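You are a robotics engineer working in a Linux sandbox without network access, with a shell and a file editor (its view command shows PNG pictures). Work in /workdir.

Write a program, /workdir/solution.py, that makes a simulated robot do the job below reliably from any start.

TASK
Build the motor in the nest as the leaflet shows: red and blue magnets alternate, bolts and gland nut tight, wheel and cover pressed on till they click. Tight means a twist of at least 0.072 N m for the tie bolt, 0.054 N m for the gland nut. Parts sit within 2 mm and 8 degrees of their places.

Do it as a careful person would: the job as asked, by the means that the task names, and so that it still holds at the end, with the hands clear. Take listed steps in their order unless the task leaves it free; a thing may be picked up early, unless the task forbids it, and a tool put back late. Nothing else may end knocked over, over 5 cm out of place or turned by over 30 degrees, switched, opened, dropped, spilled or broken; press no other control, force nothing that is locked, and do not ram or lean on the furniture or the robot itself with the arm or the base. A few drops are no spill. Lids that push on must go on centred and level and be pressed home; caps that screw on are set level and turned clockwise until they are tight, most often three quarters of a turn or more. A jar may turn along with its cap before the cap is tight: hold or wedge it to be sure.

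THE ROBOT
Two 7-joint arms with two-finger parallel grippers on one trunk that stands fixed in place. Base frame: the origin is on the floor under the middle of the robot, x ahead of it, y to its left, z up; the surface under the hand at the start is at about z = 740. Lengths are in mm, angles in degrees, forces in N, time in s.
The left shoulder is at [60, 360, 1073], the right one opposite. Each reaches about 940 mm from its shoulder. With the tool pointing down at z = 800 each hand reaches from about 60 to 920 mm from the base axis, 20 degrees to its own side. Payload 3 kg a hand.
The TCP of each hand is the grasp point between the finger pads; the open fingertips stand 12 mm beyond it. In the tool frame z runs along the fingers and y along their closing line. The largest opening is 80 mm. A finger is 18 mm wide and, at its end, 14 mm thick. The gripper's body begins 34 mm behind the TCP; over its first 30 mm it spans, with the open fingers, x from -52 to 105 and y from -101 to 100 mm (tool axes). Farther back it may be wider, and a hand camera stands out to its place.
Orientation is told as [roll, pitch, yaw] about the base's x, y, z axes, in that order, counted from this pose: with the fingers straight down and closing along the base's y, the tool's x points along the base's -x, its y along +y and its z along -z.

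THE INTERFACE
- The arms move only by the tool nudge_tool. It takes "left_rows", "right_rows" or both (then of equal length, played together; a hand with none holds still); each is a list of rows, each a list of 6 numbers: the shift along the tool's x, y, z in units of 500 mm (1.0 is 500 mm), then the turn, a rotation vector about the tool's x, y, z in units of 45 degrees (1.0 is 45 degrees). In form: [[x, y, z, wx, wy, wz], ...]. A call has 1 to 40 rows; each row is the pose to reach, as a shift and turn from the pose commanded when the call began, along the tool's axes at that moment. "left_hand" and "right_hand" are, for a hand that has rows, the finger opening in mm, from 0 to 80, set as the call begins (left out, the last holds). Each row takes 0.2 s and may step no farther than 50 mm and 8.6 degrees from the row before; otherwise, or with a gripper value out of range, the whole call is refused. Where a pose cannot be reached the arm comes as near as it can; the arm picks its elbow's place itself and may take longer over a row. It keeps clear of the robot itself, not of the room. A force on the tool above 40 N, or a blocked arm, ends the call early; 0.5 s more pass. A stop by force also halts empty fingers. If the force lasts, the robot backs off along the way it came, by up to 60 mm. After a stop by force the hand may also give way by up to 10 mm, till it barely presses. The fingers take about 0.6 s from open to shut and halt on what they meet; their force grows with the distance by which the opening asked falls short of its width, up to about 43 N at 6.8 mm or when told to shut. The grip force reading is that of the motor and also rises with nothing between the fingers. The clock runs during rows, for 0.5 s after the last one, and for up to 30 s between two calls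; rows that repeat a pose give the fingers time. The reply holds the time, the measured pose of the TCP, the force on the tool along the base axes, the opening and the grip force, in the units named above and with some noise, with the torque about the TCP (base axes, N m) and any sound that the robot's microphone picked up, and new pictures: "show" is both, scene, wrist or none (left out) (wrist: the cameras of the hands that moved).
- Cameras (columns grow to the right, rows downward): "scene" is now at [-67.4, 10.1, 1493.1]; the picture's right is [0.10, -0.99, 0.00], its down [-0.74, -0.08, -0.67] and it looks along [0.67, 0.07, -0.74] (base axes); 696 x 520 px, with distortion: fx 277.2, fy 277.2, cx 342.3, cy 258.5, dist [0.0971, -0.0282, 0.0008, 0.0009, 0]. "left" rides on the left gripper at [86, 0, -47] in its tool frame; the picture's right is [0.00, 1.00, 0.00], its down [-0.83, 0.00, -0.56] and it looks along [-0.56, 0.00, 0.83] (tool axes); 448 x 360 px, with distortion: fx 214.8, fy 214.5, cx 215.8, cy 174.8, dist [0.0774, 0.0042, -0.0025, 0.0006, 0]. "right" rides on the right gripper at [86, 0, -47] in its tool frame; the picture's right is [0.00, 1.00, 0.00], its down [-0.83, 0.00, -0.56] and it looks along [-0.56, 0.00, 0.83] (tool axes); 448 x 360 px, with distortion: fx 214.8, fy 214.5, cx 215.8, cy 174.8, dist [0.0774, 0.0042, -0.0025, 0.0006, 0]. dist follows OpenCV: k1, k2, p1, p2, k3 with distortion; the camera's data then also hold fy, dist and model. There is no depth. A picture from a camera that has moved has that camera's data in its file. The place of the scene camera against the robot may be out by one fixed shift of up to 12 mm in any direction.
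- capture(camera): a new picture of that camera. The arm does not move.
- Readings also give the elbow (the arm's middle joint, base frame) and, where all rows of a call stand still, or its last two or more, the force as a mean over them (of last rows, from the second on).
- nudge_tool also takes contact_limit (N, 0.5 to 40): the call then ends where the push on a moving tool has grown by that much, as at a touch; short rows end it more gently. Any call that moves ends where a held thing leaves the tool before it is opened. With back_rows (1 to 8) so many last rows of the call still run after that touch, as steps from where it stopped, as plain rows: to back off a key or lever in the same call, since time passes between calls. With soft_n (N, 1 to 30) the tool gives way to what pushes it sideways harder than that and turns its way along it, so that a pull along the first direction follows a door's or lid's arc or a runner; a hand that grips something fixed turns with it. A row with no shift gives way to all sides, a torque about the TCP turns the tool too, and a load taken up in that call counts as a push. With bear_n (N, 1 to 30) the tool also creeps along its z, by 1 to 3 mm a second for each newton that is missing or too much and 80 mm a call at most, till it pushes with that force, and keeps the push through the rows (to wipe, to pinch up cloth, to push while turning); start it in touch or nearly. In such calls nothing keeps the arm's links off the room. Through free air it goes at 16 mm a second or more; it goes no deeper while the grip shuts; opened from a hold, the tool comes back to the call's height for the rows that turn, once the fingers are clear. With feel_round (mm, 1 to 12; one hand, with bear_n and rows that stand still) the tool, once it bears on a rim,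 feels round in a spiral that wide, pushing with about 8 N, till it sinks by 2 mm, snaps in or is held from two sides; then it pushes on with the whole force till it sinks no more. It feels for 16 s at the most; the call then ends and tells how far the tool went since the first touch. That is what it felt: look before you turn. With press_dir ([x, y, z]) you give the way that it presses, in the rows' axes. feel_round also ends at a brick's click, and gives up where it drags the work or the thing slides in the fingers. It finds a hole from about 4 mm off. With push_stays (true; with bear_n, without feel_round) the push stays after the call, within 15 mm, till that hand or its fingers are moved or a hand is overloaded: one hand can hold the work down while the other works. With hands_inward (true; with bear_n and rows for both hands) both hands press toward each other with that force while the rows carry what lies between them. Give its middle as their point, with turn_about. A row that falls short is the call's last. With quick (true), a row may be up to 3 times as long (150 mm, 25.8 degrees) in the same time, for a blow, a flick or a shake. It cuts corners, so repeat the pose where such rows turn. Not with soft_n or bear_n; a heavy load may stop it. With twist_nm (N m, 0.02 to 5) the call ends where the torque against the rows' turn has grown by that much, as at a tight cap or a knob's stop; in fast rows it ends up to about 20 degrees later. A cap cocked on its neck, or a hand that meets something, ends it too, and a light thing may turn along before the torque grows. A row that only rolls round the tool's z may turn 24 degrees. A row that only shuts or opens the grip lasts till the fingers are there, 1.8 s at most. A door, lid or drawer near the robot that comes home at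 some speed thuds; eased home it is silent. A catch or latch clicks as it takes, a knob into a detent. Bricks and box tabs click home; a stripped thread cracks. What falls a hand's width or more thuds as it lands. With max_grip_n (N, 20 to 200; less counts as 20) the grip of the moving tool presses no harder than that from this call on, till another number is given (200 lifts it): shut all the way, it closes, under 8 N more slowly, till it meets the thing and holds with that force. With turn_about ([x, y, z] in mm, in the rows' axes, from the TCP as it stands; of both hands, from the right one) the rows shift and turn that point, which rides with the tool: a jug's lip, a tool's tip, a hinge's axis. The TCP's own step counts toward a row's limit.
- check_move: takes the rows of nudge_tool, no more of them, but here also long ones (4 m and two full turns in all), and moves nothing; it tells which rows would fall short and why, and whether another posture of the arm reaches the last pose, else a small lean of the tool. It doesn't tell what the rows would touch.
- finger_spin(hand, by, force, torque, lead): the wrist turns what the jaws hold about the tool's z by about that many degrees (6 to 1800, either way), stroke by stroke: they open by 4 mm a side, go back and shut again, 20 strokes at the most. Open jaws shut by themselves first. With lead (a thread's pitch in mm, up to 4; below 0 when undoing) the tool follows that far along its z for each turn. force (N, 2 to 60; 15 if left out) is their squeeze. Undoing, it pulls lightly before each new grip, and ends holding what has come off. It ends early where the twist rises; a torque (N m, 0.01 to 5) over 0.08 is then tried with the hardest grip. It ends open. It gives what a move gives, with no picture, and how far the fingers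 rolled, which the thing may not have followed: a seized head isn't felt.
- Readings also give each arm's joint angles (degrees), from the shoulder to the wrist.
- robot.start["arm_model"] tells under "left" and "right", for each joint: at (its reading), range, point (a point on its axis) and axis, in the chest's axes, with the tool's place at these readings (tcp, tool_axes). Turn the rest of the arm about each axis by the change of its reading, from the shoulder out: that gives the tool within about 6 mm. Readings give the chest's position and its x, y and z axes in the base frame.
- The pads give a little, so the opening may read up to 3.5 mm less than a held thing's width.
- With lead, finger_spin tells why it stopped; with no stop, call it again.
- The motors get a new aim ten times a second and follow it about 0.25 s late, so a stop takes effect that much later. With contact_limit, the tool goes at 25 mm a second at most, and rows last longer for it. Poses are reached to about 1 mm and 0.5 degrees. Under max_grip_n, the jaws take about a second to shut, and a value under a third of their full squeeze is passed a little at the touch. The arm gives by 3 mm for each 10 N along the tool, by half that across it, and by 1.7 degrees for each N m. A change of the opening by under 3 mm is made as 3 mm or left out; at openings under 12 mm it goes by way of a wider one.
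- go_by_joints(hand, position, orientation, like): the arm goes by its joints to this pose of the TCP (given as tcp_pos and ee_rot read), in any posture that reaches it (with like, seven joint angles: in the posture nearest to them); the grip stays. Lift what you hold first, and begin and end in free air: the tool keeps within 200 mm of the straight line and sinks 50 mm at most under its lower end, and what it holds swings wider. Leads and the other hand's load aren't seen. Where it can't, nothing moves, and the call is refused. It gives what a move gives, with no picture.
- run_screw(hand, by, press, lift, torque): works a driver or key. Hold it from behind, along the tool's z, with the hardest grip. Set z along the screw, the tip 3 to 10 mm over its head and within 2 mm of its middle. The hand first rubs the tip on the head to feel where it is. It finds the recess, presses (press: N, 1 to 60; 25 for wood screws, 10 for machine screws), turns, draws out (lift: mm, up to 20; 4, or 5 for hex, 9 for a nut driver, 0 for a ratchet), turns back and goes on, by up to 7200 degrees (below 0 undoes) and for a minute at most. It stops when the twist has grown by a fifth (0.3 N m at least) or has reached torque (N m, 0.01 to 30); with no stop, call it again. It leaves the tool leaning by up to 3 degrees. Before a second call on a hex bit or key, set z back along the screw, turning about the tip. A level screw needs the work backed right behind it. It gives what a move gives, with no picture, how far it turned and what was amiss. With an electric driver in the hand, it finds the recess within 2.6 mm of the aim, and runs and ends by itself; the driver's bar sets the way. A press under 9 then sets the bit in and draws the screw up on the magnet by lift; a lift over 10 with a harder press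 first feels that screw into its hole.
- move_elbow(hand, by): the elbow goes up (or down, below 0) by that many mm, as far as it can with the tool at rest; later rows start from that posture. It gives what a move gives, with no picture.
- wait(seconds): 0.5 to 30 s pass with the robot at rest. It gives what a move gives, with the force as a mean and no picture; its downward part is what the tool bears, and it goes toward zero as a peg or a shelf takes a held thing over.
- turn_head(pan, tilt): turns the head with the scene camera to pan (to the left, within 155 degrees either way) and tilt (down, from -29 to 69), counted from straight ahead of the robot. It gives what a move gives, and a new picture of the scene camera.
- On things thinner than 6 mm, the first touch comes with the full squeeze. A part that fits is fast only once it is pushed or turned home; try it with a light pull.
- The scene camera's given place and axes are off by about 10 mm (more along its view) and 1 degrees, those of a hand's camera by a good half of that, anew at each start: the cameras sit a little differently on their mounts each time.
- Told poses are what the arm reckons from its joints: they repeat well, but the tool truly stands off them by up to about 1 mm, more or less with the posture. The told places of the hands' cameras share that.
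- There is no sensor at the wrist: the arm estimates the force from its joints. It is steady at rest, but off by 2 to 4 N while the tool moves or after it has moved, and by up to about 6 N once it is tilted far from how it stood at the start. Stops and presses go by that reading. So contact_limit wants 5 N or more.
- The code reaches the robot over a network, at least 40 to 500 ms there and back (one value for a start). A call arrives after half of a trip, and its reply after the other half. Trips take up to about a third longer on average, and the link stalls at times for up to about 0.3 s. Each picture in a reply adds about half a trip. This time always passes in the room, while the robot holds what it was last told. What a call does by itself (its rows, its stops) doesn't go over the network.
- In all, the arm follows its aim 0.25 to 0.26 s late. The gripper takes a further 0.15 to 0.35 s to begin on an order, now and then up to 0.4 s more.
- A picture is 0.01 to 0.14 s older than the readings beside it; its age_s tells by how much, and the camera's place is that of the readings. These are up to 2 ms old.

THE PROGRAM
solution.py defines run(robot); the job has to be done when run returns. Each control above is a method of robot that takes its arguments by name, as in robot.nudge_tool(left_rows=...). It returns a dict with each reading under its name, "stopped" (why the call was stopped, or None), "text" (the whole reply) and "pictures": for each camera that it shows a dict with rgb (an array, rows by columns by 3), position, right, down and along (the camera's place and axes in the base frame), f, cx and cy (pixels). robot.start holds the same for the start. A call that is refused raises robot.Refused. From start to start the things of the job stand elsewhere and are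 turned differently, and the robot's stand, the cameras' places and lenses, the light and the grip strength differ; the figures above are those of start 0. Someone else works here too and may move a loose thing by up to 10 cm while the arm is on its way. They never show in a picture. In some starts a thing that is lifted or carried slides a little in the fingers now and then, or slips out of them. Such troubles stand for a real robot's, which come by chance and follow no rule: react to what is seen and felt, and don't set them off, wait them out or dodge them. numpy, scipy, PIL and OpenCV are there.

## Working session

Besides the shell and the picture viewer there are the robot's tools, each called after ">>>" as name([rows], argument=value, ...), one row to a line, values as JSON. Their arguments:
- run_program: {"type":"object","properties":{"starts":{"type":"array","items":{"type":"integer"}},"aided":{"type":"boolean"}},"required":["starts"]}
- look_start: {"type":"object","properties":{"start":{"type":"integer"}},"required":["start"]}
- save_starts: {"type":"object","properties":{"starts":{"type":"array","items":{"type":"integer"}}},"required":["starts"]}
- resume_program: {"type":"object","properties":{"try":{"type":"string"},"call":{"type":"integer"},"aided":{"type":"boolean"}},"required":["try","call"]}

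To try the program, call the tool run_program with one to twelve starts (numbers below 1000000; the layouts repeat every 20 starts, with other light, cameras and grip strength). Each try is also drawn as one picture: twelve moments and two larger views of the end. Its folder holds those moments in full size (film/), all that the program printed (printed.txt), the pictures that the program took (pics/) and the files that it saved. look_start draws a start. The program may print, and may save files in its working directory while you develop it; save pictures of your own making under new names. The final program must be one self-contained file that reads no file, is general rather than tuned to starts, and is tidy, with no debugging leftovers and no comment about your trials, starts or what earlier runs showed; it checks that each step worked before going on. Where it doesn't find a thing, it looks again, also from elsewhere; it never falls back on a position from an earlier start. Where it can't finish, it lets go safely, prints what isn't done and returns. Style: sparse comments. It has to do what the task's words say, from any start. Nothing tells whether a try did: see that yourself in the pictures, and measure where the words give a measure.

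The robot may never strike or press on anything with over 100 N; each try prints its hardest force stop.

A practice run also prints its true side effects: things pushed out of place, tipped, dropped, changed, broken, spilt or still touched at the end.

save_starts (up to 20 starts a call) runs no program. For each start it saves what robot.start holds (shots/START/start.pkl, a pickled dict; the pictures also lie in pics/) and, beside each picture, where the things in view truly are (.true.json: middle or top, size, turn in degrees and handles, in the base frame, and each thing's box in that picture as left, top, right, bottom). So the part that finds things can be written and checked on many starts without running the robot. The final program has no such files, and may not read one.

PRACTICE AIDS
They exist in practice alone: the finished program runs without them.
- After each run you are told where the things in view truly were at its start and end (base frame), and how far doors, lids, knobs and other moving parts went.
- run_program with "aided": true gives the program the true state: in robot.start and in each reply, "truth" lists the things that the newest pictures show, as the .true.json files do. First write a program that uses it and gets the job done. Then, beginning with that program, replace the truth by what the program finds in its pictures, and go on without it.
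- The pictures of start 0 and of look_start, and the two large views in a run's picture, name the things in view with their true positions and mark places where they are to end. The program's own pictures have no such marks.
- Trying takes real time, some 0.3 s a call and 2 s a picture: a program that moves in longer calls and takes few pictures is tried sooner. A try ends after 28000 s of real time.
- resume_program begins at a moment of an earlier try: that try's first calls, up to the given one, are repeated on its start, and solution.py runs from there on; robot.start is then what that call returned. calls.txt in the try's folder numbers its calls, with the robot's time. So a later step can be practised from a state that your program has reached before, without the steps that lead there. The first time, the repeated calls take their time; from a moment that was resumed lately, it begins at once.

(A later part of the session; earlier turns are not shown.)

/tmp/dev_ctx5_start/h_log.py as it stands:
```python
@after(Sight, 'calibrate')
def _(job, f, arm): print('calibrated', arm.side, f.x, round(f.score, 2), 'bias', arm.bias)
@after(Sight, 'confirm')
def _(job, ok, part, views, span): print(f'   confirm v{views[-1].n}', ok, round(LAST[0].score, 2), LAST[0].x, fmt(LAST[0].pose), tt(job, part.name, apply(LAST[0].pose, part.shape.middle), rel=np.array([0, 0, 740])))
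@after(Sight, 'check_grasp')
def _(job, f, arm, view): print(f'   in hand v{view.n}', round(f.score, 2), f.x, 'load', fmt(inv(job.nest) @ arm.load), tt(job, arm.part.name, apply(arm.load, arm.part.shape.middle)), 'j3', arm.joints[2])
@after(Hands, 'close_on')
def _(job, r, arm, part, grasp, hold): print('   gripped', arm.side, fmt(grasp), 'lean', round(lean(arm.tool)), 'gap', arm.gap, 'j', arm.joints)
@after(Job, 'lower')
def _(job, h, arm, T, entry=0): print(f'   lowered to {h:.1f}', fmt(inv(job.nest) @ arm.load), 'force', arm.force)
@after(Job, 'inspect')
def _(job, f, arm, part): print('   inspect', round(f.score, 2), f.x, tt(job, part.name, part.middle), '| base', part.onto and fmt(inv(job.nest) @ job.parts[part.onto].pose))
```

```bash
cd /workdir/dev; cat v6_plans.py v7_hands.py
```

```text
# ---------------------------------------------------------------- choosing how to take things

@functools.lru_cache(None)
def grasps(part, fine):
    """All tool poses, in the part's frame, at which only the pads touch it; their holds, flaws, and fitness for placing."""
    near, found = HAND_SKIN[np.linalg.norm(HAND_SKIN, axis=1) < 125], []
    upright_only = part.shape in (DRIVER, WHEEL, COVER, NUT)
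    for hold, pitch in itertools.product(part.holds, range(-180, 180, 5 if fine else 10)):
        pads = fingers(round(hold.width + 2.5)).skin(4)
        corner = np.clip(6.5 * np.sin(np.radians(2 * pitch)), -5, 5) * (part.shape.height < 25)
        offs = [(0, corner)]
        if fine:
            offs += [(k * hold.aside, corner) for k in (-1, -0.5, 0.5, 1)] if hold.aside else [(0, x) for x in (-5.5, -3, 3, 5.5)]
        for (aside, along), jaw in itertools.product(offs, hold.jaws or range(0, 360, 10 if fine else 15)):
            G = pose(z=hold.z, yaw=jaw) @ pose(aside, pitch=pitch) @ DOWN @ pose(along, 0, -hold.short)
            if hold.jaws or not jaw:
                free = part.shape.distance(apply(G, pads)).min() > 0.2 and part.shape.distance(apply(G, near)).min() > 3
            if free:
                placing = hold.placing and (not pitch and not along if upright_only else abs(pitch) <= 15 and not aside)
                found.append((G, hold, 0.3 * abs(aside) + 0.8 * abs(along - corner), placing))
    return tuple(np.array(column) for column in zip(*found))


@functools.lru_cache(None)
def shoves(gap, height):
    """Hand poses in which a fingertip's flank stands ready to push along x a thing of that height whose rear is at the
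    origin, and their flaws."""
    skin, found = fingers(gap).skin(2), []
    for pitch, roll, flank in itertools.product(range(-40, 41, 10), range(-30, 31, 10), range(0, 360, 90)):
        R = pose(roll=roll) @ pose(pitch=pitch) @ DOWN
        x, y, slope = (R @ pose(yaw=flank))[:3, 0]
        R = pose(yaw=-np.degrees(np.arctan2(y, x))) @ R
        R[2, 3] = 1.8 - apply(R, skin)[:, 2].min()
        for finger in (skin[skin[:, 1] > 0], skin[skin[:, 1] < 0]) if gap else (skin,):
            points = apply(R, finger)
            low = points[points[:, 2] < height]
            front = low[low[:, 0] > low[:, 0].max(initial=-99) - 1.2]
            if points[:, 2].min() < 3 and len(front) and (slope < 0.1 or front[:, 2].min() < height - 3):
                found.append((shifted(R, -low[:, 0].max() - 3, -front[:, 1].mean()),
                              0.15 * lean(R) + 0.8 * max(0, 13 - np.ptp(front[:, 1]))))
    return tuple(np.array(column) for column in zip(*found))


def hand_gap(A, gap_a, poses, gap_b):
    """How much room there is between a hand at A and one at each of the poses; the fingers need less of it."""
    back = inv(A) @ np.asarray(poses)
    tips, body, mine = spread(back, fingers(round(gap_b)).skin(4)), spread(back, HAND_SKIN), fingers(round(gap_a))
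    return np.min([mine.distance(tips).min(1) + 5, mine.distance(body).min(1)]
                  + [shape.distance(points).min(1) for shape in (PALM, CUFF) for points in (tips, body)], 0)


class Plan:
    def __init__(self, cost, arm, part_pose, grasp, hold, placing, opening):
        self.cost, self.arm, self.pose, self.grasp, self.hold = cost, arm, part_pose, grasp, hold
        self.placing, self.opening = placing, opening


class Planner(Sight):
    def guises(self, part):
        """The poses in which the part looks as it does now."""
        P = part.pose
        if not part.period and 6 < tilt_of(P) < 174:
            P = P @ pose(yaw=np.degrees(np.arctan2(P[2, 1], P[2, 0])))
        return [P, P @ part.flip] if part.flips else [P]

    def crowding(self, arm, poses, *without):
        """A cost for poses that bring the hand's body near to things."""
        cost, near = np.zeros(len(poses)), np.arange(len(poses))
        for side, above, price in ((15, 12, 3.0), (8, 5, 4.0), (4, 2.5, np.inf)):
            parts = [i[self.rise(arm.body(poses[i]), side, above, *without) > 0] for i in np.split(near, range(600, len(near), 600))
                     if len(i)]
            near = np.concatenate(parts) if parts else near
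            cost[near] += price
        return cost

    def picks(self, part, fine=False):
        """The ways to take the part from where it lies, best first."""
        G, holds, flaws, placing = grasps(part, fine)
        plans = []
        for P, hold in itertools.product(self.guises(part), part.holds):
            T = P @ G
            chosen = np.flatnonzero((holds == hold) & (lean(T) < 43) & (np.abs(T[:, 2, 1]) < 0.45))
            if not len(chosen):
                continue
            T = T[chosen]
            tips = [self.rise(spread(T, fingers(round(gap)).skin(5)), 0.6, 0.6, part)
                    for gap in (hold.width, hold.girth + 6, hold.girth + 13)]
            palm = self.rise(spread(T, PALM.skin(11)), 5, 2.8, part)
            back = np.max([0 * palm, palm, *tips[:2]], 0) / np.cos(np.radians(lean(T)))
            T[:, :3, 3] -= back[:, None] * T[:, :3, 2]
            roomy = tips[2] < back + 0.1
            base = (0.9 * lean(T) + 2.0 * back + 3.0 * ~roomy + 40 * np.abs(T[:, 2, 1]) + flaws[chosen]
                    + 6.0 * (hold is not part.holds[0]))
            base[hold.short + back > 11.6] = np.inf
            for arm in self.arms:
                cost = base + arm.strain(T)
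                ok = np.flatnonzero(np.isfinite(cost))
                cost[ok] += self.crowding(arm, T[ok], part)
                plans += [Plan(cost[i], arm, P, inv(P) @ T[i], hold, placing[chosen[i]], hold.girth + (13 if roomy[i] else 6))
                          for i in ok if np.isfinite(cost[i])]
        return sorted(plans, key=lambda plan: plan.cost)

    def drop(self, part, poses, hold):
        """How far over its seat the part has to be let go to keep the fingertips off the motor."""
        return np.maximum(0, np.max([self.rise(spread(poses, fingers(round(gap)).skin(5)), 0.2, 0.7, part)
                                     for gap in (hold.width + 1, hold.girth + 6)], 0))

    def placements(self, arm, part, grasp, hold, start):
        """The cost of each way to put the part in with this grasp, and its goal; best first."""
        goals = np.array([self.goal(part) @ pose(yaw=a) for a in range(0, 360, part.period or 15)])
        T = goals @ grasp
        cost = arm.strain(T) + 0.01 * np.abs(arm.swing(T) - arm.swing(start))
        cost[arm.stretch(pose(z=part.entry + 10) @ T) > STRETCH] = np.inf
        ok = np.flatnonzero(np.isfinite(cost))
        if len(ok):
            drop = self.drop(part, T[ok], hold)
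            T[ok, 2, 3] += drop
            cost[ok] += np.where(drop > part.loose, np.inf, 0.7 * drop) + self.crowding(arm, T[ok], part)
        return np.sort(cost), goals[np.argsort(cost)]

    def direct_plan(self, part, picks):
        """The best of the picks from which the part can go straight into the motor."""
        best, least, cheapest = None, np.inf, np.inf
        for plan in [p for p in picks if p.placing][:150]:
            if plan.cost + cheapest > least + 3:
                break
            cost = self.placements(plan.arm, part, plan.grasp, plan.hold, plan.pose @ plan.grasp)[0][0]
            cheapest = min(cheapest, cost)
            if plan.cost + cost < least:
                best, least = plan, plan.cost + cost
        return best

    def takeovers(self, part, grasp, hold):
        """The straight placing grasps that a hand with this grasp leaves room for: (this grasp, theirs, its hold, room)."""
        G, holds, _, placing = grasps(part, False)
        straight = np.flatnonzero(placing & (G[:, 2, 2] < -0.999))
        for mine, i in itertools.product([grasp, part.flip @ grasp][:1 + part.flips], straight):
            room = hand_gap(mine, hold.girth + 7, [G[i] @ pose(z=-d) for d in (0, 15, 40)], holds[i].girth + 13).min()
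            if room > 6.5:
                yield mine, G[i], holds[i], room

    def meetings(self, arm, part, grasp, hold):
        """Pairs of this hand's grasp and a plan for the other to take the part over in the air; best first."""
        other, plans = self.other(arm), []
        spots = [(x, y, TABLE + 75) for x in (400, 460, 520) for y in (-70, 0, 70)]
        turns = [pose(yaw=way) @ pose(roll=-arm.sign * tilt) @ pose(yaw=spin) @ DOWN
                 for way in (-25, 0, 25) for tilt in range(15, 91, 15) for spin in range(0, 360, 15)]
        A = np.array([shifted(R, *spot) for spot in spots for R in turns])
        A = A[np.isfinite(arm.strain(A))]
        for mine, theirs, their_hold, room in self.takeovers(part, grasp, hold):
            B = A @ inv(mine) @ theirs
            cost = (arm.strain(A) + other.strain(B) + other.strain(B @ pose(z=-110)) + (lean(A) ** 2 + 1.5 * lean(B) ** 2) / 1500
                    + 0.5 * max(0, 14 - room) + self.placements(other, part, theirs, their_hold, other.home)[0][0])
            cost[(arm.sign * (arm.wrist(A) - other.wrist(B))[:, 1] < 250) | (lean(B) > 95)] = np.inf
            best = np.argsort(cost)[:60]
            best = best[np.isfinite(cost[best])]
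            if len(best):
                load = spread(A[best] @ inv(mine), part.shape.skin(8))
                points = [load, arm.body(A[best]), *(other.body(B[best] @ pose(z=-d)) for d in (0, 55, 110))]
                ups = np.maximum(self.rise(np.concatenate(points, 1), 25, 22, part), TABLE + 45 - load[..., 2].min(1)).clip(0)
                plans += [(mine, Plan(cost[k] + up / 15, other, shifted(A[k] @ inv(mine), z=up), theirs, their_hold, True,
                                      their_hold.girth + 13)) for k, up in zip(best, ups)]
        return sorted(plans, key=lambda pair: pair[1].cost)

    def pushes(self, part):
        """Ways, best first, to push the part out of a tight spot with a fingertip: (cost, arm, opening, pose, shift)."""
        start, middle, skin, found = part.pose, part.middle, apply(part.pose, part.shape.skin(4)), []
        if skin[:, 2].min() > TABLE + 3:
            return found

        def free(arm, gap, T, *without):
            i = np.flatnonzero(np.isfinite(arm.strain(T)))
            for points, side, above in ((PALM.skin(11), 4, 2.5), (fingers(gap).skin(6), 1.5, 1), (None, 4, 2.5)):
                if len(i):
                    i = i[self.rise(arm.body(T[i]) if points is None else spread(T[i], points), side, above, *without) <= 0]
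            return i

        for yaw in range(0, 360, 15):
            way, options = pose(yaw=yaw)[:3, 0], []
            rear = pose(*middle[:2], TABLE, yaw) @ pose(((skin - middle) @ way).min())
            for arm, gap in itertools.product(self.arms, (0, 80)):
                T, flaws = shoves(gap, round(skin[:, 2].max() - TABLE))
                i = free(arm, gap, rear @ T)
                T = rear @ T[i]
                options += [(arm, gap, T, flaws[i] + arm.strain(T) + self.crowding(arm, T, part))] if len(i) else []
            for length in range(10, 131, 10):
                kept = [free(arm, gap, pose(*way * (length + 3)) @ T, part) for arm, gap, T, _ in options]
                options = [(arm, gap, T[i], cost[i]) for (arm, gap, T, cost), i in zip(options, kept) if len(i)]
                if not options or self.rise((skin + way * length)[None], -0.5, -1, part)[0] > 0:
                    break
                if length % 30 == 0 or length == 20:
                    part.pose = shifted(start, *way * length)
                    after = min([plan.cost for plan in self.picks(part)[:1]] + [70 - 0.1 * length - np.sqrt(sum(map(len, kept)))])
                    part.pose = start
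                    found += [(after + cost.min() + length / 25, arm, gap, T[cost.argmin()], way * length)
                              for arm, gap, T, cost in options]
        return sorted(found, key=lambda push: push[0])


# ---------------------------------------------------------------- taking things

class Hands(Planner):
    def study(self, arm, part, T):
        """Looks at the part from beside the pose T; false if it has turned out to lie otherwise than was thought."""
        before = part.pose
        self.send_home(self.other(arm))
        view = self.look(arm, self.viewpoint(arm, self.face(part), self.sideways(arm, T), 115, 22, part), 80)
        if not self.confirm(part, [view], 7):
            part.lost = True
            raise Trouble(f"the {part.name} is not where it was")
        if part.home is not None and part.plug:
            self.orient(part, [view])
        moved = untwist(inv(before) @ part.pose)
        return view if np.linalg.norm(moved[:3]) < 3.5 and np.linalg.norm(moved[3:]) < 8 else None

    def pick(self, part, plan):
        """Looks from the side and from just above, then grips the part; false if the plan has to be made anew."""
        arm, part.pose = plan.arm, plan.pose
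        side_view = self.study(arm, part, plan.pose @ plan.grasp)
        if side_view is None:
            return False
        T = part.pose @ plan.grasp
        clear = self.rise(spread([T], fingers(round(plan.opening)).skin(5)), 10, 9)[0]
        view = self.look(arm, arm.drawn_in(shifted(T, z=max(clear, 12)), 0), min(80, plan.opening + 16))
        if not (self.confirm(part, [view], 3, keep=True) and self.confirm(part, [side_view, view], 3)):
            raise Trouble(f"the {part.name} is not where it was")
        T = part.pose @ plan.grasp
        way = unit(UP - T[2, 1] * T[:3, 1])
        arm.move(shifted(T, *way * (arm.target[2, 3] - T[2, 3])), gap=plan.opening, rest=3)
        self.close_on(part, part.pose, plan)
        return True

    def close_on(self, part, at, plan):
        arm, hold, T = plan.arm, plan.hold, at @ plan.grasp
        for _ in range(2):
            arm.move(T, contact_limit=10, rest=2)
            if np.linalg.norm((arm.tool - T)[:3, 3]) < 2.5 or np.linalg.norm(arm.force) > 8:
                break
        if np.linalg.norm((arm.tool - T)[:3, 3]) > 2.5:
            raise Trouble(f"the fingers were stopped short of the {part.name}")
        for deeper in (0, 1.8):
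            if deeper:
                arm.move(arm.target @ pose(z=deeper), rest=2)
            off = untwist(inv(T) @ arm.tool)
            arm.grip(0, rest=4)
            gap = arm.gap
            if max(1.0, hold.width - 4) < gap < hold.width + 2.5:
                arm.part, arm.grasp, arm.hold, part.pose = part, plan.grasp @ twist(off * (1, 0, 1, 0, 1, 0)), hold, None
                return
            arm.grip(hold.girth + 8)
            if not hold.width < gap < hold.girth + 1:
                break
        raise Trouble(f"the {part.name} was not gripped well")

    def let_go(self, arm, at=None):
        part, arm.part = arm.part, None
        part.pose = arm.load if at is None else at
        for _ in range(3):
            if not arm.grip(arm.hold.girth + 7, rest=4):
                break

    def set_aside(self, arm):
        """Sets the held part down, as flat as the hand can lay it, on a free place that either hand can get at."""
        part, now = arm.part, arm.load
        leans = np.array([pose(pitch=p) @ DOWN for p in np.arange(-44, 44.1, 0.5)])
        lowest, middle = (spread(leans @ inv(arm.grasp), points)[..., 2].min(1) for points in (part.shape.points, [part.shape.middle]))
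        tips, body = (spread(leans, points)[..., 2].min(1) for points in (fingers(round(arm.hold.girth + 7)).points, HAND_SKIN))
        spares = np.max([0 * lowest, lowest - tips + 0.5, lowest - body + 5], 0)
        flattest = np.argmin(middle - lowest + 2 * spares)
        level, spare = shifted(leans[flattest], z=-lowest[flattest]) @ inv(arm.grasp), spares[flattest]
        level = shifted(level, *-apply(level, part.shape.middle)[:2])
        spots = lattice(420, 20) + (530, self.nest[1, 3], TABLE)
        spots = spots[(spots[:, 0] > 380) & (spots[:, 0] < 720)]
        rings = [spots[:, None] + Disc(r).p @ np.eye(2, 3) + UP * z
                 for r, z in ((0, 6), (part.shape.radius + 22, 6), (75, 44), (115, 55))]
        spots = spots[self.rise(np.concatenate(rings, 1), 14, 2) <= 0]
        way = np.linalg.norm(spots - now[:3, 3], axis=1) + np.linalg.norm(spots - self.nest[:3, 3], axis=1)
        places = np.array([pose(*spot, yaw) @ level for spot in spots[np.argsort(way)[:25]] for yaw in range(0, 360, 30)])
        T = pose(z=spare) @ places @ arm.grasp
        cost = (np.repeat(np.sort(way)[:25], 12) / 40 + arm.strain(T) + self.crowding(arm, T)
                + 0.02 * np.abs(arm.swing(T) - arm.swing(arm.tool)))
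        if not np.isfinite(cost.min()):
            raise Trouble(f"there is no room to set the {part.name} down")
        T = T[cost.argmin()]
        self.travel(arm, shifted(T, z=8), rest=1)
        arm.move(shifted(T, z=-1), contact_limit=7, rest=2)
        self.let_go(arm, places[cost.argmin()])
        part.lost = spare > 4 or abs(wrap(tilt_of(level), 90)) > 4 or part.slender and abs(level[2, 2]) > 0.5

    def push(self, part, arm, gap, T, shift):
        """Pushes the part over the mat with the flank of a fingertip."""
        before, way = part.middle, unit(shift)
        if self.study(arm, part, T) is None:
            return
        T = shifted(T, *(part.middle - before)[:2])
        self.travel(arm, shifted(T, z=self.rise(spread([T], fingers(80).skin(6)), 10, 10)[0]), gap, rest=1)
        arm.move(shifted(T, z=6), step=10, rest=3)
        arm.move(T, contact_limit=8, rest=2)
        arm.move(shifted(arm.target, *shift + 3 * way), contact_limit=10, rest=2)
        part.pose = shifted(part.pose, *way * ((arm.tool - T)[:3, 3] @ way - 3))
        arm.move(shifted(arm.target, *-3 * way + 2 * UP))
        view = self.look(arm, self.viewpoint(arm, self.face(part), heading(T), 150, 22, part), 80)
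        part.lost = not self.confirm(part, [view], 16, 0.42)

    def hand_over(self, arm):
        """The other hand takes the part over in the air, in a hold from which it can go in; false if it cannot."""
        part, other = arm.part, self.other(arm)
        for grasp, plan in self.meetings(arm, part, arm.grasp, arm.hold)[:60]:
            A, B = plan.pose @ grasp, plan.pose @ plan.grasp
            if (all(a.posture(T) is not None for a, T in ((arm, A), (other, B), (other, B @ pose(z=-110))))
                    and hand_gap(A, arm.gap, self.route(other, B @ pose(z=-110), 80), 80).min() > 25):
                break
        else:
            return False
        arm.grasp = grasp
        self.travel(arm, A, rest=2)
        try:
            views = [self.look(other, B @ pose(z=-110), 80)]
            other.move(B @ pose(z=-35), step=20, gap=plan.opening, rest=3, show=True)
            views.append(other.view())
            arm.grip(None, rest=1)
            seen = self.sight_held(arm, views)
            other.move(seen @ plan.grasp @ pose(z=-25), rest=2)
            self.close_on(part, seen, plan)
        except Trouble:
            self.back_away(other)
            raise
        self.let_go(arm)
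        part.pose = None
        self.back_away(arm)
        return True

    def back_away(self, arm):
        arm.move(arm.target @ pose(z=-40), step=10)
        arm.move(arm.drawn_in(arm.target @ pose(z=-100)))
        self.send_home(arm)

    def sight_held(self, arm, views):
        """The pose of the part in this hand, as the other hand's views show it."""
        shape, hand = arm.part.shape, hand_at(arm.tool, arm.gap)
        turns = [arm.tool @ pose(pitch=a) @ inv(arm.grasp) for a in range(-12, 13, 4)]
        T = scan(views, shape, turns, lattice(5, 1.0, range(-5, 6)), hand)[0][1]
        fits = [settle(views, shape, P, (1.5, 1.5, 1.5, 2, 2, 2), hand) for P in (arm.load, T)]
        fit = fits[fits[1].score > fits[0].score + 0.04]
        return fit.pose if fit.score > 0.25 else arm.load

    def fetch(self, part):
        """Gets the part into a hand that can put it in, and returns that arm."""
        for turn in range(9):
            if part.lost:
                self.find(part)
            if not part.oriented:
                part.oriented = self.orient(part, self.look_round(part.middle, 150, 4, part))
            picks = self.picks(part)
            plan = self.direct_plan(part, picks)
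            if plan is None or plan.cost > 14:
                picks = self.picks(part, True)
                plan = self.direct_plan(part, picks)
            if plan and part.oriented and plan.cost < max(22, picks[0].cost + 6):
                if self.pick(part, plan):
                    return plan.arm
                continue
            cost = picks[0].cost if picks else np.inf
            pushes = self.pushes(part) if cost > 36 + 4 * turn else []
            if pushes and pushes[0][0] < cost - 8:
                self.push(part, *pushes[0][1:])
            elif not picks:
                break
            elif part.slender or min(map(tilt_of, self.guises(part))) > 25:
                plan = next((p for p in picks[:300] if any(self.takeovers(part, p.grasp, p.hold))), picks[0])
                if self.pick(part, plan):
                    arm = self.other(plan.arm) if self.hand_over(plan.arm) else plan.arm
                    if part.oriented and arm is not plan.arm:
                        return arm
                    self.set_aside(arm)
            elif self.pick(part, picks[0]):
                self.set_aside(picks[0].arm)
        raise Trouble(f"no hand can get at the {part.name}")
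```

```bash
cd /workdir/dev; cat v8_job.py; echo ------; cat x1.py x2.py; echo -----; cat h_log.py; echo ----; cat mk.py
```

```text
# ---------------------------------------------------------------- the job

def spiral(k, step):
    return step * np.sqrt(k) * np.array([np.cos(2.4 * k), np.sin(2.4 * k)])


class Job(Hands):
    def holder(self, part):
        return next((arm for arm in self.arms if arm.part is part), None) or self.fetch(part)

    def lower(self, arm, T, entry):
        """Goes down to T, the part meeting the motor that far over it; returns how far above T the hand was stopped."""
        for _ in range(3):
            before = arm.force[2]
            stopped = arm.move(T, contact_limit=7, rest=2)
            height = arm.tool[2, 3] - T[2, 3]
            if not stopped or height < 1 or arm.force[2] - before > 3 or entry - 5 < height < entry + 1:
                break
        return height

    def sink(self, arm, T):
        """Takes the part down to T as far as the fingers allow. Where it catches on a rim, it is pushed a little harder,
        then felt in; if that fails too, it is lifted clear and the answer is false."""
        part, drop = arm.part, self.drop(arm.part, [T], arm.hold)[0]
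        limit = max(drop + 1.2, part.loose)
        arm.move(shifted(T, z=part.entry + 2), step=12, rest=2)
        height = drop + self.lower(arm, shifted(T, z=drop), part.entry - drop)
        for options in ({}, {"feel_round": 2.5}):
            if height > limit:
                arm.bear(8 if options else 11, 3, **options)
                caught, height = height, arm.tool[2, 3] - T[2, 3]
                if limit < height < caught - 3:
                    height = drop + self.lower(arm, shifted(arm.target, z=drop - height), -9)
        if -3 < height <= limit and apart(arm.tool, T) < 4.5:
            return True
        arm.move(shifted(arm.target, z=max(4, part.entry + 6 - height)), step=6)
        return False

    def insert(self, arm):
        """Brings the held part down into its place, as far as the fingers allow; returns that place."""
        part, misses = arm.part, 0
        for _ in range(6):
            (cost, *_), (goal, *_) = self.placements(arm, part, arm.grasp, arm.hold, arm.tool)
            if not np.isfinite(cost):
                break
            before = arm.grasp
            view = self.look(arm, shifted(goal, z=part.entry + 9) @ arm.grasp)
            if not self.check_grasp(arm, view, misses > 0) and part.shape is not DRIVER:
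                break
            if np.abs(untwist(inv(before) @ arm.grasp)).max() > 3:
                continue
            if part.shape is MAGNET and misses:
                rotor, turn = self.parts["rotor"], inv(self.goal(part)) @ goal
                self.follow(rotor, [view], [(MAGNET, arm.load)])
                goal = self.goal(part) @ turn
            if part.shape is BOLT:
                hole = settle([view], BOLT_HOLE, goal, (0.8, 0.8, 0.03, 0.03, 0.03, 0.03), [(BOLT, arm.load)], windows=(2.5, 2, 1.5))
                goal = hole.pose if hole.score > 0.5 else goal
            if self.sink(arm, shifted(goal, *spiral(misses, 1.0)) @ arm.grasp):
                return goal
            misses += 1
        if not (part.slender and self.hand_over(arm)):
            self.set_aside(arm)
        raise Trouble(f"the {part.name} did not go in")

    def press(self, arm, part, force):
        """Presses the part down with the fingertips."""
        poses = np.array([pose(*part.pose[:3, 3], yaw) @ DOWN for yaw in heading(arm.tool) + np.arange(0, 360, 30)])
        poses[:, 2, 3] += self.rise(spread(poses, fingers(part.press).skin(3)), 0, 0)
        T = poses[np.argmin(arm.strain(poses) + 0.02 * np.abs(arm.swing(poses) - arm.swing(arm.tool)))]
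        arm.move(shifted(arm.target, z=max(0, T[2, 3] + 10 - arm.target[2, 3])), step=8)
        arm.move(shifted(T, z=10), gap=part.press, rest=4)
        arm.move(shifted(T, z=-1), step=2, contact_limit=6, rest=2)
        arm.bear(force, 6)
        height = arm.tool[2, 3] - T[2, 3]
        arm.move(shifted(arm.target, z=8), step=4)
        return height

    def inspect(self, arm, part):
        """Looks at the part from two sides and tells whether it sits in its place."""
        goal, point = part.pose, self.face(part) + UP * 6
        first = self.viewpoint(arm, point, heading(arm.tool), 110, 30, *self.parts.values())
        views = [self.look(arm, first, 80),
                 self.look(arm, self.viewpoint(arm, point, self.sideways(arm, first), 110, 30, *self.parts.values()))]
        if part.onto:
            self.follow(self.parts[part.onto], views, self.around(point, self.parts[part.onto]))
        if part.shape is MAGNET:
            part.pose, part.lost = self.goal(part), not self.in_slot(part, views)
            return not part.lost
        others = self.around(point, part)
        seated = settle(views, part.shape, goal, (0.7, 0.7, 0.7, 1, 1, 3), others)
        tilts = [goal] + [about(part.middle, 9 * np.r_[way, 0]) @ goal for way in Disc(1).p[::3]]
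        T = scan(views, part.shape, [shifted(T, z=z) for T in tilts for z in (4, 12)], lattice(3, 1.5, range(-3, 5)), others)[0][1]
        askew = settle(views, part.shape, T, (1.5, 1.5, 2, 5, 5, 3), others)
        self.verdict = seated, askew
        off = untwist(inv(goal) @ askew.pose)
        tilted = np.linalg.norm(off[3:5]) > 6 and not part.slender
        if askew.score > max(0.5, seated.score + 0.08) and askew.count > max(30, 0.8 * seated.count) and (off[2] > 2.5 or tilted):
            part.pose = askew.pose
            return False
        part.lost = seated.score < 0.35
        if part.period:
            part.pose = shifted(seated.pose, z=goal[2, 3] - seated.pose[2, 3])
        if part.plug and not part.lost:
            self.orient(part, views)
        return not part.lost and abs(wrap(yaw_of(inv(goal) @ part.pose))) < 6.5

    def choose_slot(self, magnet):
        """Gives the magnet the next free slot of its colour: blue on the nest's x axis, red on its y axis."""
        views = self.look_round(self.face(magnet), 115, 1, magnet)
        magnet.lost = not self.confirm(magnet, views, 7)
        points = apply(magnet.pose, [(x, 0, z) for x in (-3, 0, 3) for z in range(3, 29, 2)])
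        red = self.redness(views, points[unhidden(points, views[0].camera[:3, 3], self.around(points[0], magnet))])
        if magnet.lost or abs(red) < 0.25:
            raise Trouble(f"the {magnet.name} does not show its colour")
        taken = [p.seat[:2, 3] for p in self.parts.values() if p.fitted and p.shape is MAGNET]
        free = [s for s in range(int(red > 0), 4, 2) if not any(np.allclose(SLOTS[s], place) for place in taken)]
        if not free:
            raise Trouble(f"there is no slot left for the {magnet.name}")
        magnet.seat, magnet.colour = pose(*SLOTS[free[0]], 59, 90 * (free[0] + 1)), np.sign(red)

    def in_place(self, part, high=2.0):
        """Whether the part has already come to its place, or no more than so high over it."""
        if part.lost:
            self.find(part)
        if part.pose is None or part.seat is None:
            return False
        offs = [inv(self.goal(part)) @ P for P in self.guises(part)]
        return any(apart(off, np.eye(4)) < 2.5 and off[2, 3] < high and tilt_of(off) < 6
                   and (not part.period or abs(wrap(yaw_of(off), part.period)) < 6.5) for off in offs)

    def bring(self, part):
        """Gets the part to its place, unless it is there, and returns the arm that is at work there."""
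        if not self.in_place(part):
            if part.shape is MAGNET and part.pose is not None:
                self.choose_slot(part)
            arm = self.holder(part)
            clicks, goal = arm.clicks, self.insert(arm)
            if part.shape in (WHEEL, COVER) and arm.clicks == clicks:
                arm.bear(28, 8)
            part.fast = arm.clicks > clicks
            self.let_go(arm, goal)
            return arm
        arm = min(self.arms, key=lambda a: np.linalg.norm(a.shoulder - part.middle))
        self.send_home(self.other(arm))
        self.travel(arm, pose(*self.face(part) + UP * 70, arm.bearing(part.pose)) @ DOWN)
        part.pose = self.goal(part)
        return arm

    def fit(self, part):
        arm = self.bring(part)
        proud = self.press(arm, part, 10) if part.press is not None else 0
        if not self.inspect(arm, part) or proud > 2.5:
            part.pose = shifted(self.goal(part), z=proud) if proud > 2.5 else part.pose
            raise Trouble(f"the {part.name} does not sit in its place")

    def click_on(self, part):
        arm = self.bring(part)
        clicks = arm.clicks
        proud = 0 if part.fast else self.press(arm, part, 30)
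        part.fast |= arm.clicks > clicks
        if not self.inspect(arm, part) or not part.fast:
            part.pose = shifted(self.goal(part), z=max(2.5, proud)) if not (part.fast or part.lost) else part.pose
            raise Trouble(f"the {part.name} has not clicked home")

    def screw_on(self, nut):
        there = self.in_place(nut, nut.loose)
        arm = self.holder(nut)
        nut.pose, arm.part = self.goal(nut) if there else self.insert(arm), None
        for _ in range(4):
            nut.fast = "torque" in (arm.call("finger_spin", by=1200, force=15, torque=0.08, lead=1.25)["stopped"] or "")
            if nut.fast:
                break
        if not self.inspect(arm, nut) or not nut.fast:
            raise Trouble("the gland nut is not tight")

    def square_up(self, rotor):
        """Turns the rotor back where fitting the magnets has turned it."""
        for _ in range(2):
            if abs(wrap(yaw_of(inv(self.goal(rotor)) @ rotor.pose), 90)) > 3:
                arm = self.fetch(rotor)
                turn = wrap(yaw_of(inv(self.goal(rotor)) @ arm.load), 90)
                arm.move(about(arm.load[:3, 3], -turn * UP) @ arm.target, rest=2)
                self.let_go(arm)
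                self.inspect(arm, rotor)

    def tighten(self, bolt):
        arm, head = self.holder(self.parts["driver"]), apply(bolt.pose, (0, 0, 70))
        for attempt in range(5):
            tip = head + np.r_[spiral(attempt, 2.0), 6]
            self.check_grasp(arm, self.look(arm, shifted(self.driving(arm, tip), z=12)), attempt > 0)
            arm.move(self.driving(arm, tip), step=8, rest=2)
            clicks = arm.clicks
            arm.call("run_screw", by=3600, press=10, lift=4)
            if arm.clicks > clicks:
                bolt.pose = shifted(bolt.pose, z=-3)
                return
        raise Trouble(f"the {bolt.name} is not tight")

    def driving(self, arm, tip):
        """The hand's pose that has the driver's tip at this point."""
        return min((arm.leaned(pose(*tip, yaw) @ arm.grasp, tip, 14) for yaw in range(0, 360, 15)),
                   key=lambda T: arm.strain(T) + 0.2 * lean(T) + 0.03 * abs(arm.swing(T) - arm.swing(arm.tool)))

    def put_back(self, tool):
        arm = self.holder(tool)
        self.let_go(arm, self.insert(arm))
        views = [self.look(arm, self.viewpoint(arm, self.face(tool), heading(arm.tool), 90, 40, tool), 80)]
        if not self.confirm(tool, views, 4):
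            tool.lost = True
            raise Trouble(f"the {tool.name} is not back in its stand")

    def steps(self):
        """The leaflet's steps: what to do, with which part, and the words for it."""
        parts = list(self.parts.values())
        fits, bolts, (driver, board, wheel, cover, nut) = [(self.fit, p, "fitted") for p in parts[:-5]], parts[-9:-5], parts[-5:]
        return [*fits[:7], (self.square_up, self.parts["rotor"], "set square"), *fits[7:],
                *((self.tighten, bolt, "tightened") for bolt in bolts), (self.put_back, driver, "put back"),
                (self.fit, board, "fitted"), (self.click_on, wheel, "pressed on"), (self.click_on, cover, "pressed on"),
                (self.screw_on, nut, "screwed on")]

    def persist(self, step, *arguments, tries=8):
        for _ in range(tries):
            try:
                step(*arguments)
                return True
            except (Trouble, self.robot.Refused) as trouble:
                print(trouble)
        return False

    def withdraw(self):
        for arm in self.arms:
            if arm.part is self.parts["driver"]:
                self.persist(self.put_back, arm.part, tries=1)
            if arm.part:
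                self.set_aside(arm)
            self.send_home(arm)


def run(robot):
    job = Job(robot)
    steps = job.steps()
    if job.persist(job.survey, tries=2):
        while steps and job.persist(*steps[0][:2]):
            steps.pop(0)[1].fitted = True
    if job.nest is not None:
        job.persist(job.withdraw, tries=3)
    print("not done: " + ", ".join(f"{part.name} {done}" for _, part, done in steps) if steps else "the motor is built")
------
def setup(robot):
    robot=Spy(robot,N0); job=JOB[0]=Job(robot)
    if STATE: restore(job,STATE)
    return job
def main(job, last=99):
    steps = job.steps()[getattr(job,'done',0):last]
    if STATE or job.persist(job.survey, tries=2):
        while steps and job.persist(*steps[0][:2]): steps.pop(0)
    if job.nest is not None: job.persist(job.withdraw, tries=3)
    say("not done: " + steps[0][1].name if steps else "the motor is built", f"t={job.robot.t:.0f}")
def run(robot):
  try: main(setup(robot))
  except Exception as e: traceback.print_exc(file=_LOG); say('ERR',repr(e))
-----
def rel(job, T): return fmt(inv(job.nest) @ T)
def nm(job, part, T=None): return tt(job, part.name, apply(part.pose if T is None else T, part.shape.middle))
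@after(Sight, 'calibrate')
def _(job, f, arm): print('calibrated', arm.side, untwist(arm.fix), 'bias', arm.bias, fmt(job.nest))
@after(Sight, 'survey')
def _(job, r):
    for p in job.parts.values():
        if p.home is None: print('   found', p.name, rel(job, p.pose), [t['centre'] - job.nest[:3, 3].round() for k, t in job.robot.truth.items() if k.endswith(tn(p.name))][:1])
@after(Sight, 'confirm')
def _(job, ok, part, views, span, least=0, keep=False): print(f'   confirm v{views[-1].n}', ok, round(LAST[0].score, 2), LAST[0].x, rel(job, LAST[0].pose), nm(job, part, LAST[0].pose))
@after(Sight, 'check_grasp')
def _(job, ok, arm, view, doubt=0): f, slid = job.verdict; print(f'   in hand v{view.n}', round(f.score, 2), 'SLID' if f in slid else round(max([0] + [s.score for s in slid]), 2), f.x, 'load', rel(job, arm.load), nm(job, arm.part, arm.load))
@after(Sight, 'recognise')
def _(job, f, part, views, cloud, upright):
    if not upright: print(f'   recognise v{views[0].n}', len(cloud), round(f.score, 2), rel(job, f.pose), nm(job, part, f.pose))
@after(Sight, 'find')
def _(job, r, part): print('   FOUND', part.name, rel(job, part.pose), nm(job, part))
@after(Sight, 'redness')
def _(job, r, *a): print('   redness', round(r, 2))
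@after(Hands, 'close_on')
def _(job, r, part, at, plan): arm = plan.arm; print('   gripped', arm.side, fmt(arm.grasp), 'lean', round(lean(arm.tool)), 'cost', round(plan.cost), 'gap', arm.gap, 'j', arm.joints.round())
@after(Hands, 'push')
def _(job, r, part, arm, gap, T, shift): print('   PUSHED', arm.side, gap, 'lean', round(lean(T)), shift, rel(job, part.pose), part.lost)
@after(Hands, 'set_aside')
def _(job, r, arm): print('   ASIDE', rel(job, arm.load))
@after(Hands, 'hand_over')
def _(job, r, arm): print('   HANDED', r and rel(job, job.other(arm).load))
@after(Hands, 'sight_held')
def _(job, T, arm, views): print(f'   held v{views[0].n}', round(LAST[0].score, 2), untwist(inv(arm.load) @ T), 'leans', lean(arm.tool).round(), lean(job.other(arm).tool).round(), rel(job, T), nm(job, arm.part, T))
@after(Job, 'lower')
def _(job, h, arm, T, entry=0): print(f'   lowered to {h:.1f}', rel(job, arm.load), 'force', arm.force)
@after(Job, 'sink')
def _(job, ok, arm, T): print('   sunk' if ok else '   MISSED', (arm.tool - T)[:3, 3].round(1))
@after(Job, 'press')
def _(job, h, arm, part, force): print(f'   pressed {h:.1f}')
@after(Job, 'inspect')
def _(job, ok, arm, part):
    if part.shape is MAGNET: return print(f'   inspect v{job.robot.n}', ok, nm(job, part), '| base', rel(job, job.parts['rotor'].pose))
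    s, a = job.verdict[:2]
    print(f'   inspect v{job.robot.n}', ok, round(s.score, 2), s.x, '| rival', round(a.score, 2), rel(job, a.pose), nm(job, part), '| base', part.onto and rel(job, job.parts[part.onto].pose))
_persist = Job.persist
def persist(job, step, *a, **k):
    print('==', step.__name__, a[0].name if a else '', f't={job.robot.t:.0f}'); job.robot.limit = job.robot.t + 450
    r = _persist(job, step, *a, **k)
    if r and a: a[0].fitted = True
    job.done = getattr(job, 'done', 0) + bool(r and a); job.verdict = None
    snapshot(job, 'ok' if r else 'FAILED'); return r
Job.persist = persist
----
import sys,os,glob,pickle,base64
src=''.join(open(f).read() for f in sorted(glob.glob('v[0-9]_*.py')))
if sys.argv[1]!='final':
    src+=open('h_dev.py').read()+open('h_log.py').read()
    if len(sys.argv)>3:
        d=glob.glob(f'../runs/{sys.argv[2]}*')[0]
        src+=f"\nimport base64\nN0={sys.argv[3]}\nSTATE=pickle.loads(base64.b64decode({base64.b64encode(open(f'{d}/state_{sys.argv[3]}.pkl','rb').read())!r}))\n"
    else: src+="\nN0=0\nSTATE=None\n"
    src+=open(sys.argv[1]).read()
open('../solution.py','w').write(src)
compile(src,'s','exec')
```

```bash
cd /workdir/dev; cat dv.py | head -80; cat /tmp/p1.py; cat /tmp/p2.py; cat h_dev.py; cat x3.py
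```

```text
import pickle,os,glob,time
from PIL import Image, ImageDraw
HERE='/workdir/dev'
for f in sorted(f for f in os.listdir(HERE) if f[0]=='v' and f[1].isdigit() and f.endswith('.py')):
    exec(compile(open(os.path.join(HERE,f)).read(),f,'exec'))
np.set_printoptions(precision=2,suppress=True,linewidth=170)
def fmt(T): return f"({T[0,3]:.1f},{T[1,3]:.1f},{T[2,3]:.1f} y{yaw_of(T if T[2,2]>-.5 else T@DOWN):.1f} t{tilt_of(T):.1f})"
def rdir(run): return glob.glob(f'/workdir/runs/{run}*')[0]
def load(run,n):
    d=pickle.load(open(f'{rdir(run)}/view_{n:04d}.pkl','rb'))
    rgb=d['rgb'] if 'rgb' in d else cv2.imdecode(d['png'],1)
    t=d['told']
    v=View(dict(rgb=rgb,f=d['f'][0],fy=d['f'][1],cx=d['c'][0],cy=d['c'][1],dist=d['dist'],right=t[:3,0],down=t[:3,1],along=t[:3,2],position=t[:3,3]))
    v.camera=d['camera']; v.tool=d['tool']; v.blockers=[(fingers(round(d['gap']),1.0),v.tool)]; v.d=d; v.n=n
    return v
def numbers(run): return sorted(int(f[-8:-4]) for f in glob.glob(f'{rdir(run)}/view_*.pkl'))
class Fake:
    Refused=Exception
    def __init__(s,n=16): s.start=pickle.load(open(f'/workdir/shots/{n}/start.pkl','rb'))
def job_at(v,layout=16):
    job=Job(Fake(layout)); job.nest=v.d['nest']
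    for k,T in v.d['poses'].items(): job.parts[k].pose=T
    return job
def overlay(view,items,others=(),scale=4,half=None,lab='',gain=1.2,size=None,dots=True):
    pts=[visible_edges(view,sh,inv(view.camera)@T,others)[3] for sh,T in items]
    uv=np.vstack(pts+[view.project(apply(items[0][1],items[0][0].middle)[None])]); c=(uv.min(0)+uv.max(0))/2
    if half is None: half=int((uv.max(0)-uv.min(0)).max()/2+10)
    if size: scale=size/(2*half)
    u0,v0=np.round(c-half).astype(int)
    im=Image.fromarray(np.clip(view.image*gain,0,255).astype('uint8')).crop((u0,v0,u0+2*half,v0+2*half)).resize((int(2*half*scale),)*2,Image.BICUBIC)
    d=ImageDraw.Draw(im)
    for p,col in zip(pts if dots else [],[(255,0,255),(0,255,255),(255,255,0),(255,0,0)]*3):
        for u,v in (p-(u0,v0)+.5)*scale: d.rectangle([u-.5,v-.5,u+.5,v+.5],fill=col)
    im=im.rotate(180); ImageDraw.Draw(im).text((3,3),lab,fill=(255,255,0)); return im
def whole(v,lab='',gain=1.1,scale=1):
    im=Image.fromarray(np.clip(v.image*gain,0,255).astype('uint8')).rotate(180); im=im.resize((int(im.size[0]*scale),int(im.size[1]*scale))); ImageDraw.Draw(im).text((3,3),lab or str(getattr(v,'n','')),fill=(255,255,0)); return im
def grid(ims,cols,out='/tmp/a.png'):
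    w=max(i.size[0] for i in ims);h=max(i.size[1] for i in ims); W=Image.new('RGB',(w*min(cols,len(ims)),h*((len(ims)+cols-1)//cols)))
    for i,m in enumerate(ims): W.paste(m,((i%cols)*w,i//cols*h))
    W.save(out)
def dims(views,shape,T,others=(),window=2):
    A={}
    for v in views:
        Q=inv(v.camera)@T; P,N,ids,uv,n=visible_edges(v,shape,Q,others)
        r,w=nearest_edges(v,uv,n,window)
        a=((v.pixels(apply(Q,P+.01*N))-uv)*n).sum(1)/.01; b=((v.pixels(apply(Q,P+[0,0,.01]))-uv)*n).sum(1)/.01
        for i in set(ids):
            k=ids==i; A.setdefault(i,[]).append(np.c_[a[k],b[k],r[k],w[k],np.hypot(P[k,0],P[k,1]),P[k,2]])
    for i in sorted(A):
        M=np.vstack(A[i]); s=np.zeros(2)
        for _ in range(8):
            w=M[:,3]/(1+((M[:,2]-M[:,:2]@s)/.6)**2)**2; s=np.linalg.solve(M[:,:2].T@(M[:,:2]*w[:,None])+np.eye(2)*.5,M[:,:2].T@(w*M[:,2]))
        print(f'   curve {i} r~{M[:,4].mean():.1f} z~{M[:,5].mean():.1f} n={len(M)} dr={s[0]:+.2f} dz={s[1]:+.2f} w={M[:,3].mean():.2f} fit={w.mean():.2f}')
LOOSE=('flange','stator','shield','rotor','wheel','cover','gland nut')
LAY=pickle.load(open(HERE+'/layouts.pkl','rb')); NESTS=pickle.load(open(HERE+'/nests.pkl','rb'))
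def true_pose(layout,name):
    x,y,z,a=LAY[layout][name.split()[-1]]; return pose(x,y,z,a+(90 if name=='stator' else 0))
def survey_runs(): return [os.path.basename(d) for d in sorted(glob.glob('/workdir/runs/02[45]_*'))]
def survey_data(run):
    L=open(rdir(run)+'/log.txt').read().splitlines()
    close=[(np.array([float(x) for x in l[l.index('[')+1:l.index(']')].split()]),[int(x) for x in l[l.index(']')+1:].split()]) for l in L if l.startswith('close')]
    ns=numbers(run); return ns[8:14]+ns[22:28],close
def layout_job(lay):
    job=Job(Fake(lay)); job.nest=pose(*NESTS[lay]); job.leaflet=job.nest@pickle.load(open(HERE+'/leaflets.pkl','rb'))[lay]
    for k,p in job.parts.items(): p.pose=job.nest@p.home if p.home is not None else true_pose(lay,k)
    for i,s in zip((1,2,3,4),(1,3,0,2)): job.parts[f'magnet {i}'].seat=pose(*SLOTS[s],59,90*(s+1))
    return job
def state_job(run,n):
    d=pickle.load(open(f'{rdir(run)}/state_{n}.pkl','rb')); job=Job(Fake(int(run.split('start')[1])%20))
    for k, v in d['parts'].items(): job.parts[k].__dict__.update(v)
    job.__dict__.update(d['job'])
    for a, s in zip(job.arms, d['arms']):
        a.__dict__.update(s)
        if a.part: a.part = job.parts[a.part]
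        if isinstance(a.hold, dict): a.hold = next(h for h in (a.part.holds if a.part else [Hold(1,1)]) if not a.part or h.__dict__==a.hold or h is a.part.holds[-1])
    return job
exec(open('/workdir/dev/dv.py').read())
order=list(kit())
for lay in range(20):
    job=layout_job(lay); out=[]
    for k in order:
        p=job.parts[k]
        if k in LOOSE:
            picks=job.picks(p); plan=job.direct_plan(p,picks)
            if plan is None or plan.cost>14:
                picks=job.picks(p,True); plan=job.direct_plan(p,picks)
            if not(plan and plan.cost<14):
                b=picks[0] if picks else None
                out.append(f"{k} {(inv(job.nest)@p.pose)[:2,3].round()} direct {plan and round(plan.cost)} pick {b and (round(b.cost), b.arm.side[0], round(lean(b.pose@b.grasp)), round(b.opening), b.grasp[:3,3].round(1).tolist())}")
        if k!='driver': p.pose=job.goal(p)
    print(lay,job.nest[:2,3].round(),' | '.join(out))
exec(open('/workdir/dev/dv.py').read())
import sys
order=list(kit())
for lay,name in ((1,'wheel'),(1,'gland nut'),(2,'flange'),(3,'gland nut'),(6,'wheel'),(7,'wheel'),(9,'cover'),(10,'wheel'),(13,'wheel'),(16,'wheel'))[int(sys.argv[1])::2]:
    job=layout_job(lay)
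    for k in order[:order.index(name)]:
        if k!='driver': job.parts[k].pose=job.goal(job.parts[k])
    p=job.parts[name]
    for turn in range(3):
        t=time.time(); picks=job.picks(p,True); cost=picks[0].cost if picks else np.inf
        if cost<36: break
        P=job.pushes(p)
        if not P: print(lay,name,'NO PUSH'); break
        c,arm,gap,T,s=P[0]
        print(lay,name,(inv(job.nest)@p.pose)[:2,3].round(),'pick',round(min(cost,999)),'n',len(P),'push',round(c),arm.side,gap,'lean',round(lean(T)),'way in tool',(T[:3,:3].T@unit(s)).round(2),s.round(),f'{time.time()-t:.0f}s',flush=True)
        p.pose=shifted(p.pose,*s)
    picks=job.picks(p,True); pl=job.direct_plan(p,picks); print('      ->',lay,picks and round(picks[0].cost),pl and round(pl.cost),flush=True)


# ================= dev harness
import pickle, time, os, traceback, builtins, warnings
np.set_printoptions(precision=2, suppress=True, linewidth=190)
_LOG = open('log.txt', 'w', buffering=1)
def print(*a): builtins.print(*a, file=_LOG)
say = builtins.print
TRUE_NAME = {"flange": "flange", "rotor": "rotor", "stator": "stator", "shield": "shield", "wheel": "wheel", "cover": "cover", "gland nut": "nut", "hall board": "board", "balance ring": "ring", "washer": "washer"}
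def tn(name): return TRUE_NAME.get(name) or [w for w in ('bearing', 'magnet', 'bolt', 'driver') if w in name][0]
class Spy:
    def __init__(s, robot, n0=0):
        s._r = robot; s.start = robot.start; s.n = n0; s.truth = {}; s.latest = []; s.note(robot.start); s.Refused = robot.Refused; s.t = robot.start.get('t', 0); s.hard = ''; s.limit = 1e9
    def note(s, o):
        if o.get('truth'):
            s.latest = o['truth']
            for t in o['truth']: s.truth[t['name']] = t
    def __getattr__(s, name):
        f = getattr(s._r, name)
        def g(**k):
            if s.t > s.limit: raise RuntimeError('dev time limit')
            o = f(**k); s.n += 1; s.note(o); s.t = o.get('t', s.t)
            known = ("stops so far", 'left_', 'right_', 't:', 'chest', 'head', 'left joints', 'right joints', 'truth')
            extra = [l for l in o['text'].split('\n') if not l.startswith(known) and l != s.hard]
            for l in extra:
                if l.startswith('hardest press'): s.hard = l
            if extra and name not in ('capture', 'move_elbow'):
                t = ' | '.join(extra)
                for a, b in (("; the commanded pose now lies on the row's line, as far along as the tool got", ''), ('the force on the tool changed by as much as was asked', 'touch'), ('; the commanded pose is now the measured one', ''), ('stopped in row', 'row'), (' hand)', ')')): t = t.replace(a, b)
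                print(f'   [{s.n} {name.replace("nudge_tool", "")}]', t[:300])
            return o
        return g
def fmt(T): return f"({T[0,3]:.1f},{T[1,3]:.1f},{T[2,3]:.1f} y{yaw_of(T if T[2,2]>-.5 else T@DOWN):.1f} t{tilt_of(T):.1f})"
SKIP = ('robot', 'arms', 'parts')
def snapshot(job, tag):
    d = dict(parts={k: {a: getattr(p, a) for a in ('pose', 'fitted', 'seat', 'lost', 'colour', 'oriented', 'fast')} for k, p in job.parts.items()},
             job={k: v for k, v in job.__dict__.items() if k not in SKIP},
             arms=[{k: (v.name if k == 'part' and v else v.__dict__ if k == 'hold' and v else v) for k, v in a.__dict__.items() if k not in ('robot', 'reply')} for a in job.arms])
    pickle.dump(d, open(f'state_{job.robot.n}.pkl', 'wb')); print(f'## state {job.robot.n} t={job.robot.t:.0f} {tag}')
def restore(job, d):
    for k, v in d['parts'].items(): job.parts[k].__dict__.update(v)
    job.__dict__.update(d['job'])
    for a, s in zip(job.arms, d['arms']):
        a.__dict__.update(s)
        if a.part: a.part = job.parts[a.part]
        if isinstance(a.hold, dict): h = Hold(1, 1); h.__dict__.update(a.hold); a.hold = h
        a.reply = {}
def truths(job, name, near, within=60):
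    return [t for t in job.robot.latest if t['name'].endswith(tn(name)) and np.linalg.norm(np.array(t['centre'][:2]) - near[:2]) < within]
def tt(job, name, near, within=45, rel=None):
    rel = job.nest[:3, 3] if rel is None else rel
    ts = sorted(truths(job, name, near, within), key=lambda t: np.linalg.norm(np.array(t['centre']) - near))[:1]
    return ' '.join(f"TRUE{np.round(np.array(t['centre']) - rel).astype(int).tolist()} z{t['foot_top_z'][0]-740:.0f}..{t['foot_top_z'][1]-740:.0f} y{t['yaw']:.0f} t{t['tilt']}" for t in ts)
def after(cls, name):
    def deco(hook):
        f = getattr(cls, name)
        def g(self, *a, **k):
            r = f(self, *a, **k); hook(self, r, *a, **k); return r
        setattr(cls, name, g)
    return deco
JOB = [None]
@after(Arm, 'view')
def _(arm, v):
    job = JOB[0]
    pickle.dump(dict(f=v.f, c=v.c, dist=v.dist, told=v.told, camera=v.camera, tool=v.tool, gap=arm.gap, side=arm.side, truth=job.robot.latest, nest=job.nest, part=arm.part and arm.part.name, grasp=arm.grasp,
                     other=(job.other(arm).tool, job.other(arm).gap), png=cv2.imencode('.png', v.rgb)[1], poses={k: p.pose for k, p in job.parts.items()}), open(f'view_{job.robot.n:04d}.pkl', 'wb'))
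    v.n = job.robot.n
_settle = settle
def settle(views, shape, T, *a, **k):
    fit = _settle(views, shape, T, *a, **k); LAST[:] = [fit]; return fit
LAST = []
def run(robot):
  try:
    job=setup(robot); robot=job.robot; job.stand_back(); job.nest=pose(*NEST0)
    def where(arm,name,near):
        arm.move(pose(near[0],near[1]-30,near[2]+130)@DOWN); arm.move(pose(near[0],near[1]-30,near[2]+130,-60)@DOWN,rest=2,show=True); L=robot.latest; arm.move(pose(near[0],near[1]-30,near[2]+130)@DOWN)
        return [np.array(t['centre'],float) for t in L if t['name'].endswith(name)][0]
    for name,h,xy in TESTS:
        arm=job.arms[xy[1]<50]; job.send_home(job.other(arm))
        arm.move(pose(*xy,1050)@DOWN)
        c=where(arm,name,np.r_[xy,750])
        for k,(gap,pitch,roll,force) in enumerate(((0,0,0,4),(0,0,0,10),(0,0,0,20),(0,25,0,8),(80,0,25,8),(0,0,25,8))):
            R=pose(roll=roll)@pose(pitch=pitch)@DOWN
            tip=apply(R,[(x,s*(gap/2+y),12) for x in (-9,9) for y in (0,14) for s in (-1,1)]); tip=tip[tip[:,2]<tip[:,2].min()+.1].mean(0)
            T=shifted(R,*np.r_[c[:2],740+h]-tip)
            arm.move(shifted(T,z=25),gap=gap,rest=3); arm.move(shifted(T,z=-5),contact_limit=6,rest=2); z0=arm.tool[2,3]-T[2,3]
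            arm.bear(force,4); z1=arm.tool[2,3]-T[2,3]
            d=25*(-1)**k
            way={"press_dir": (-arm.aim[2, :3]).tolist()} if lean(arm.aim) > 2 else {}
            arm.play(arm.between(arm.target,shifted(arm.target,x=-d),2.5),rest=2,bear_n=force,**way); f=arm.force.copy(); went=(arm.tool-T)[:3,3]
            arm.move(shifted(arm.target,z=30))
            c2=where(arm,name,c); say(name,gap,pitch,roll,force,'touch',round(z0,1),round(z1,1),'hand',went.round(1),'F',f,'moved',c2-c); c=c2
  except Exception as e: traceback.print_exc(file=_LOG); say('ERR',repr(e))
```

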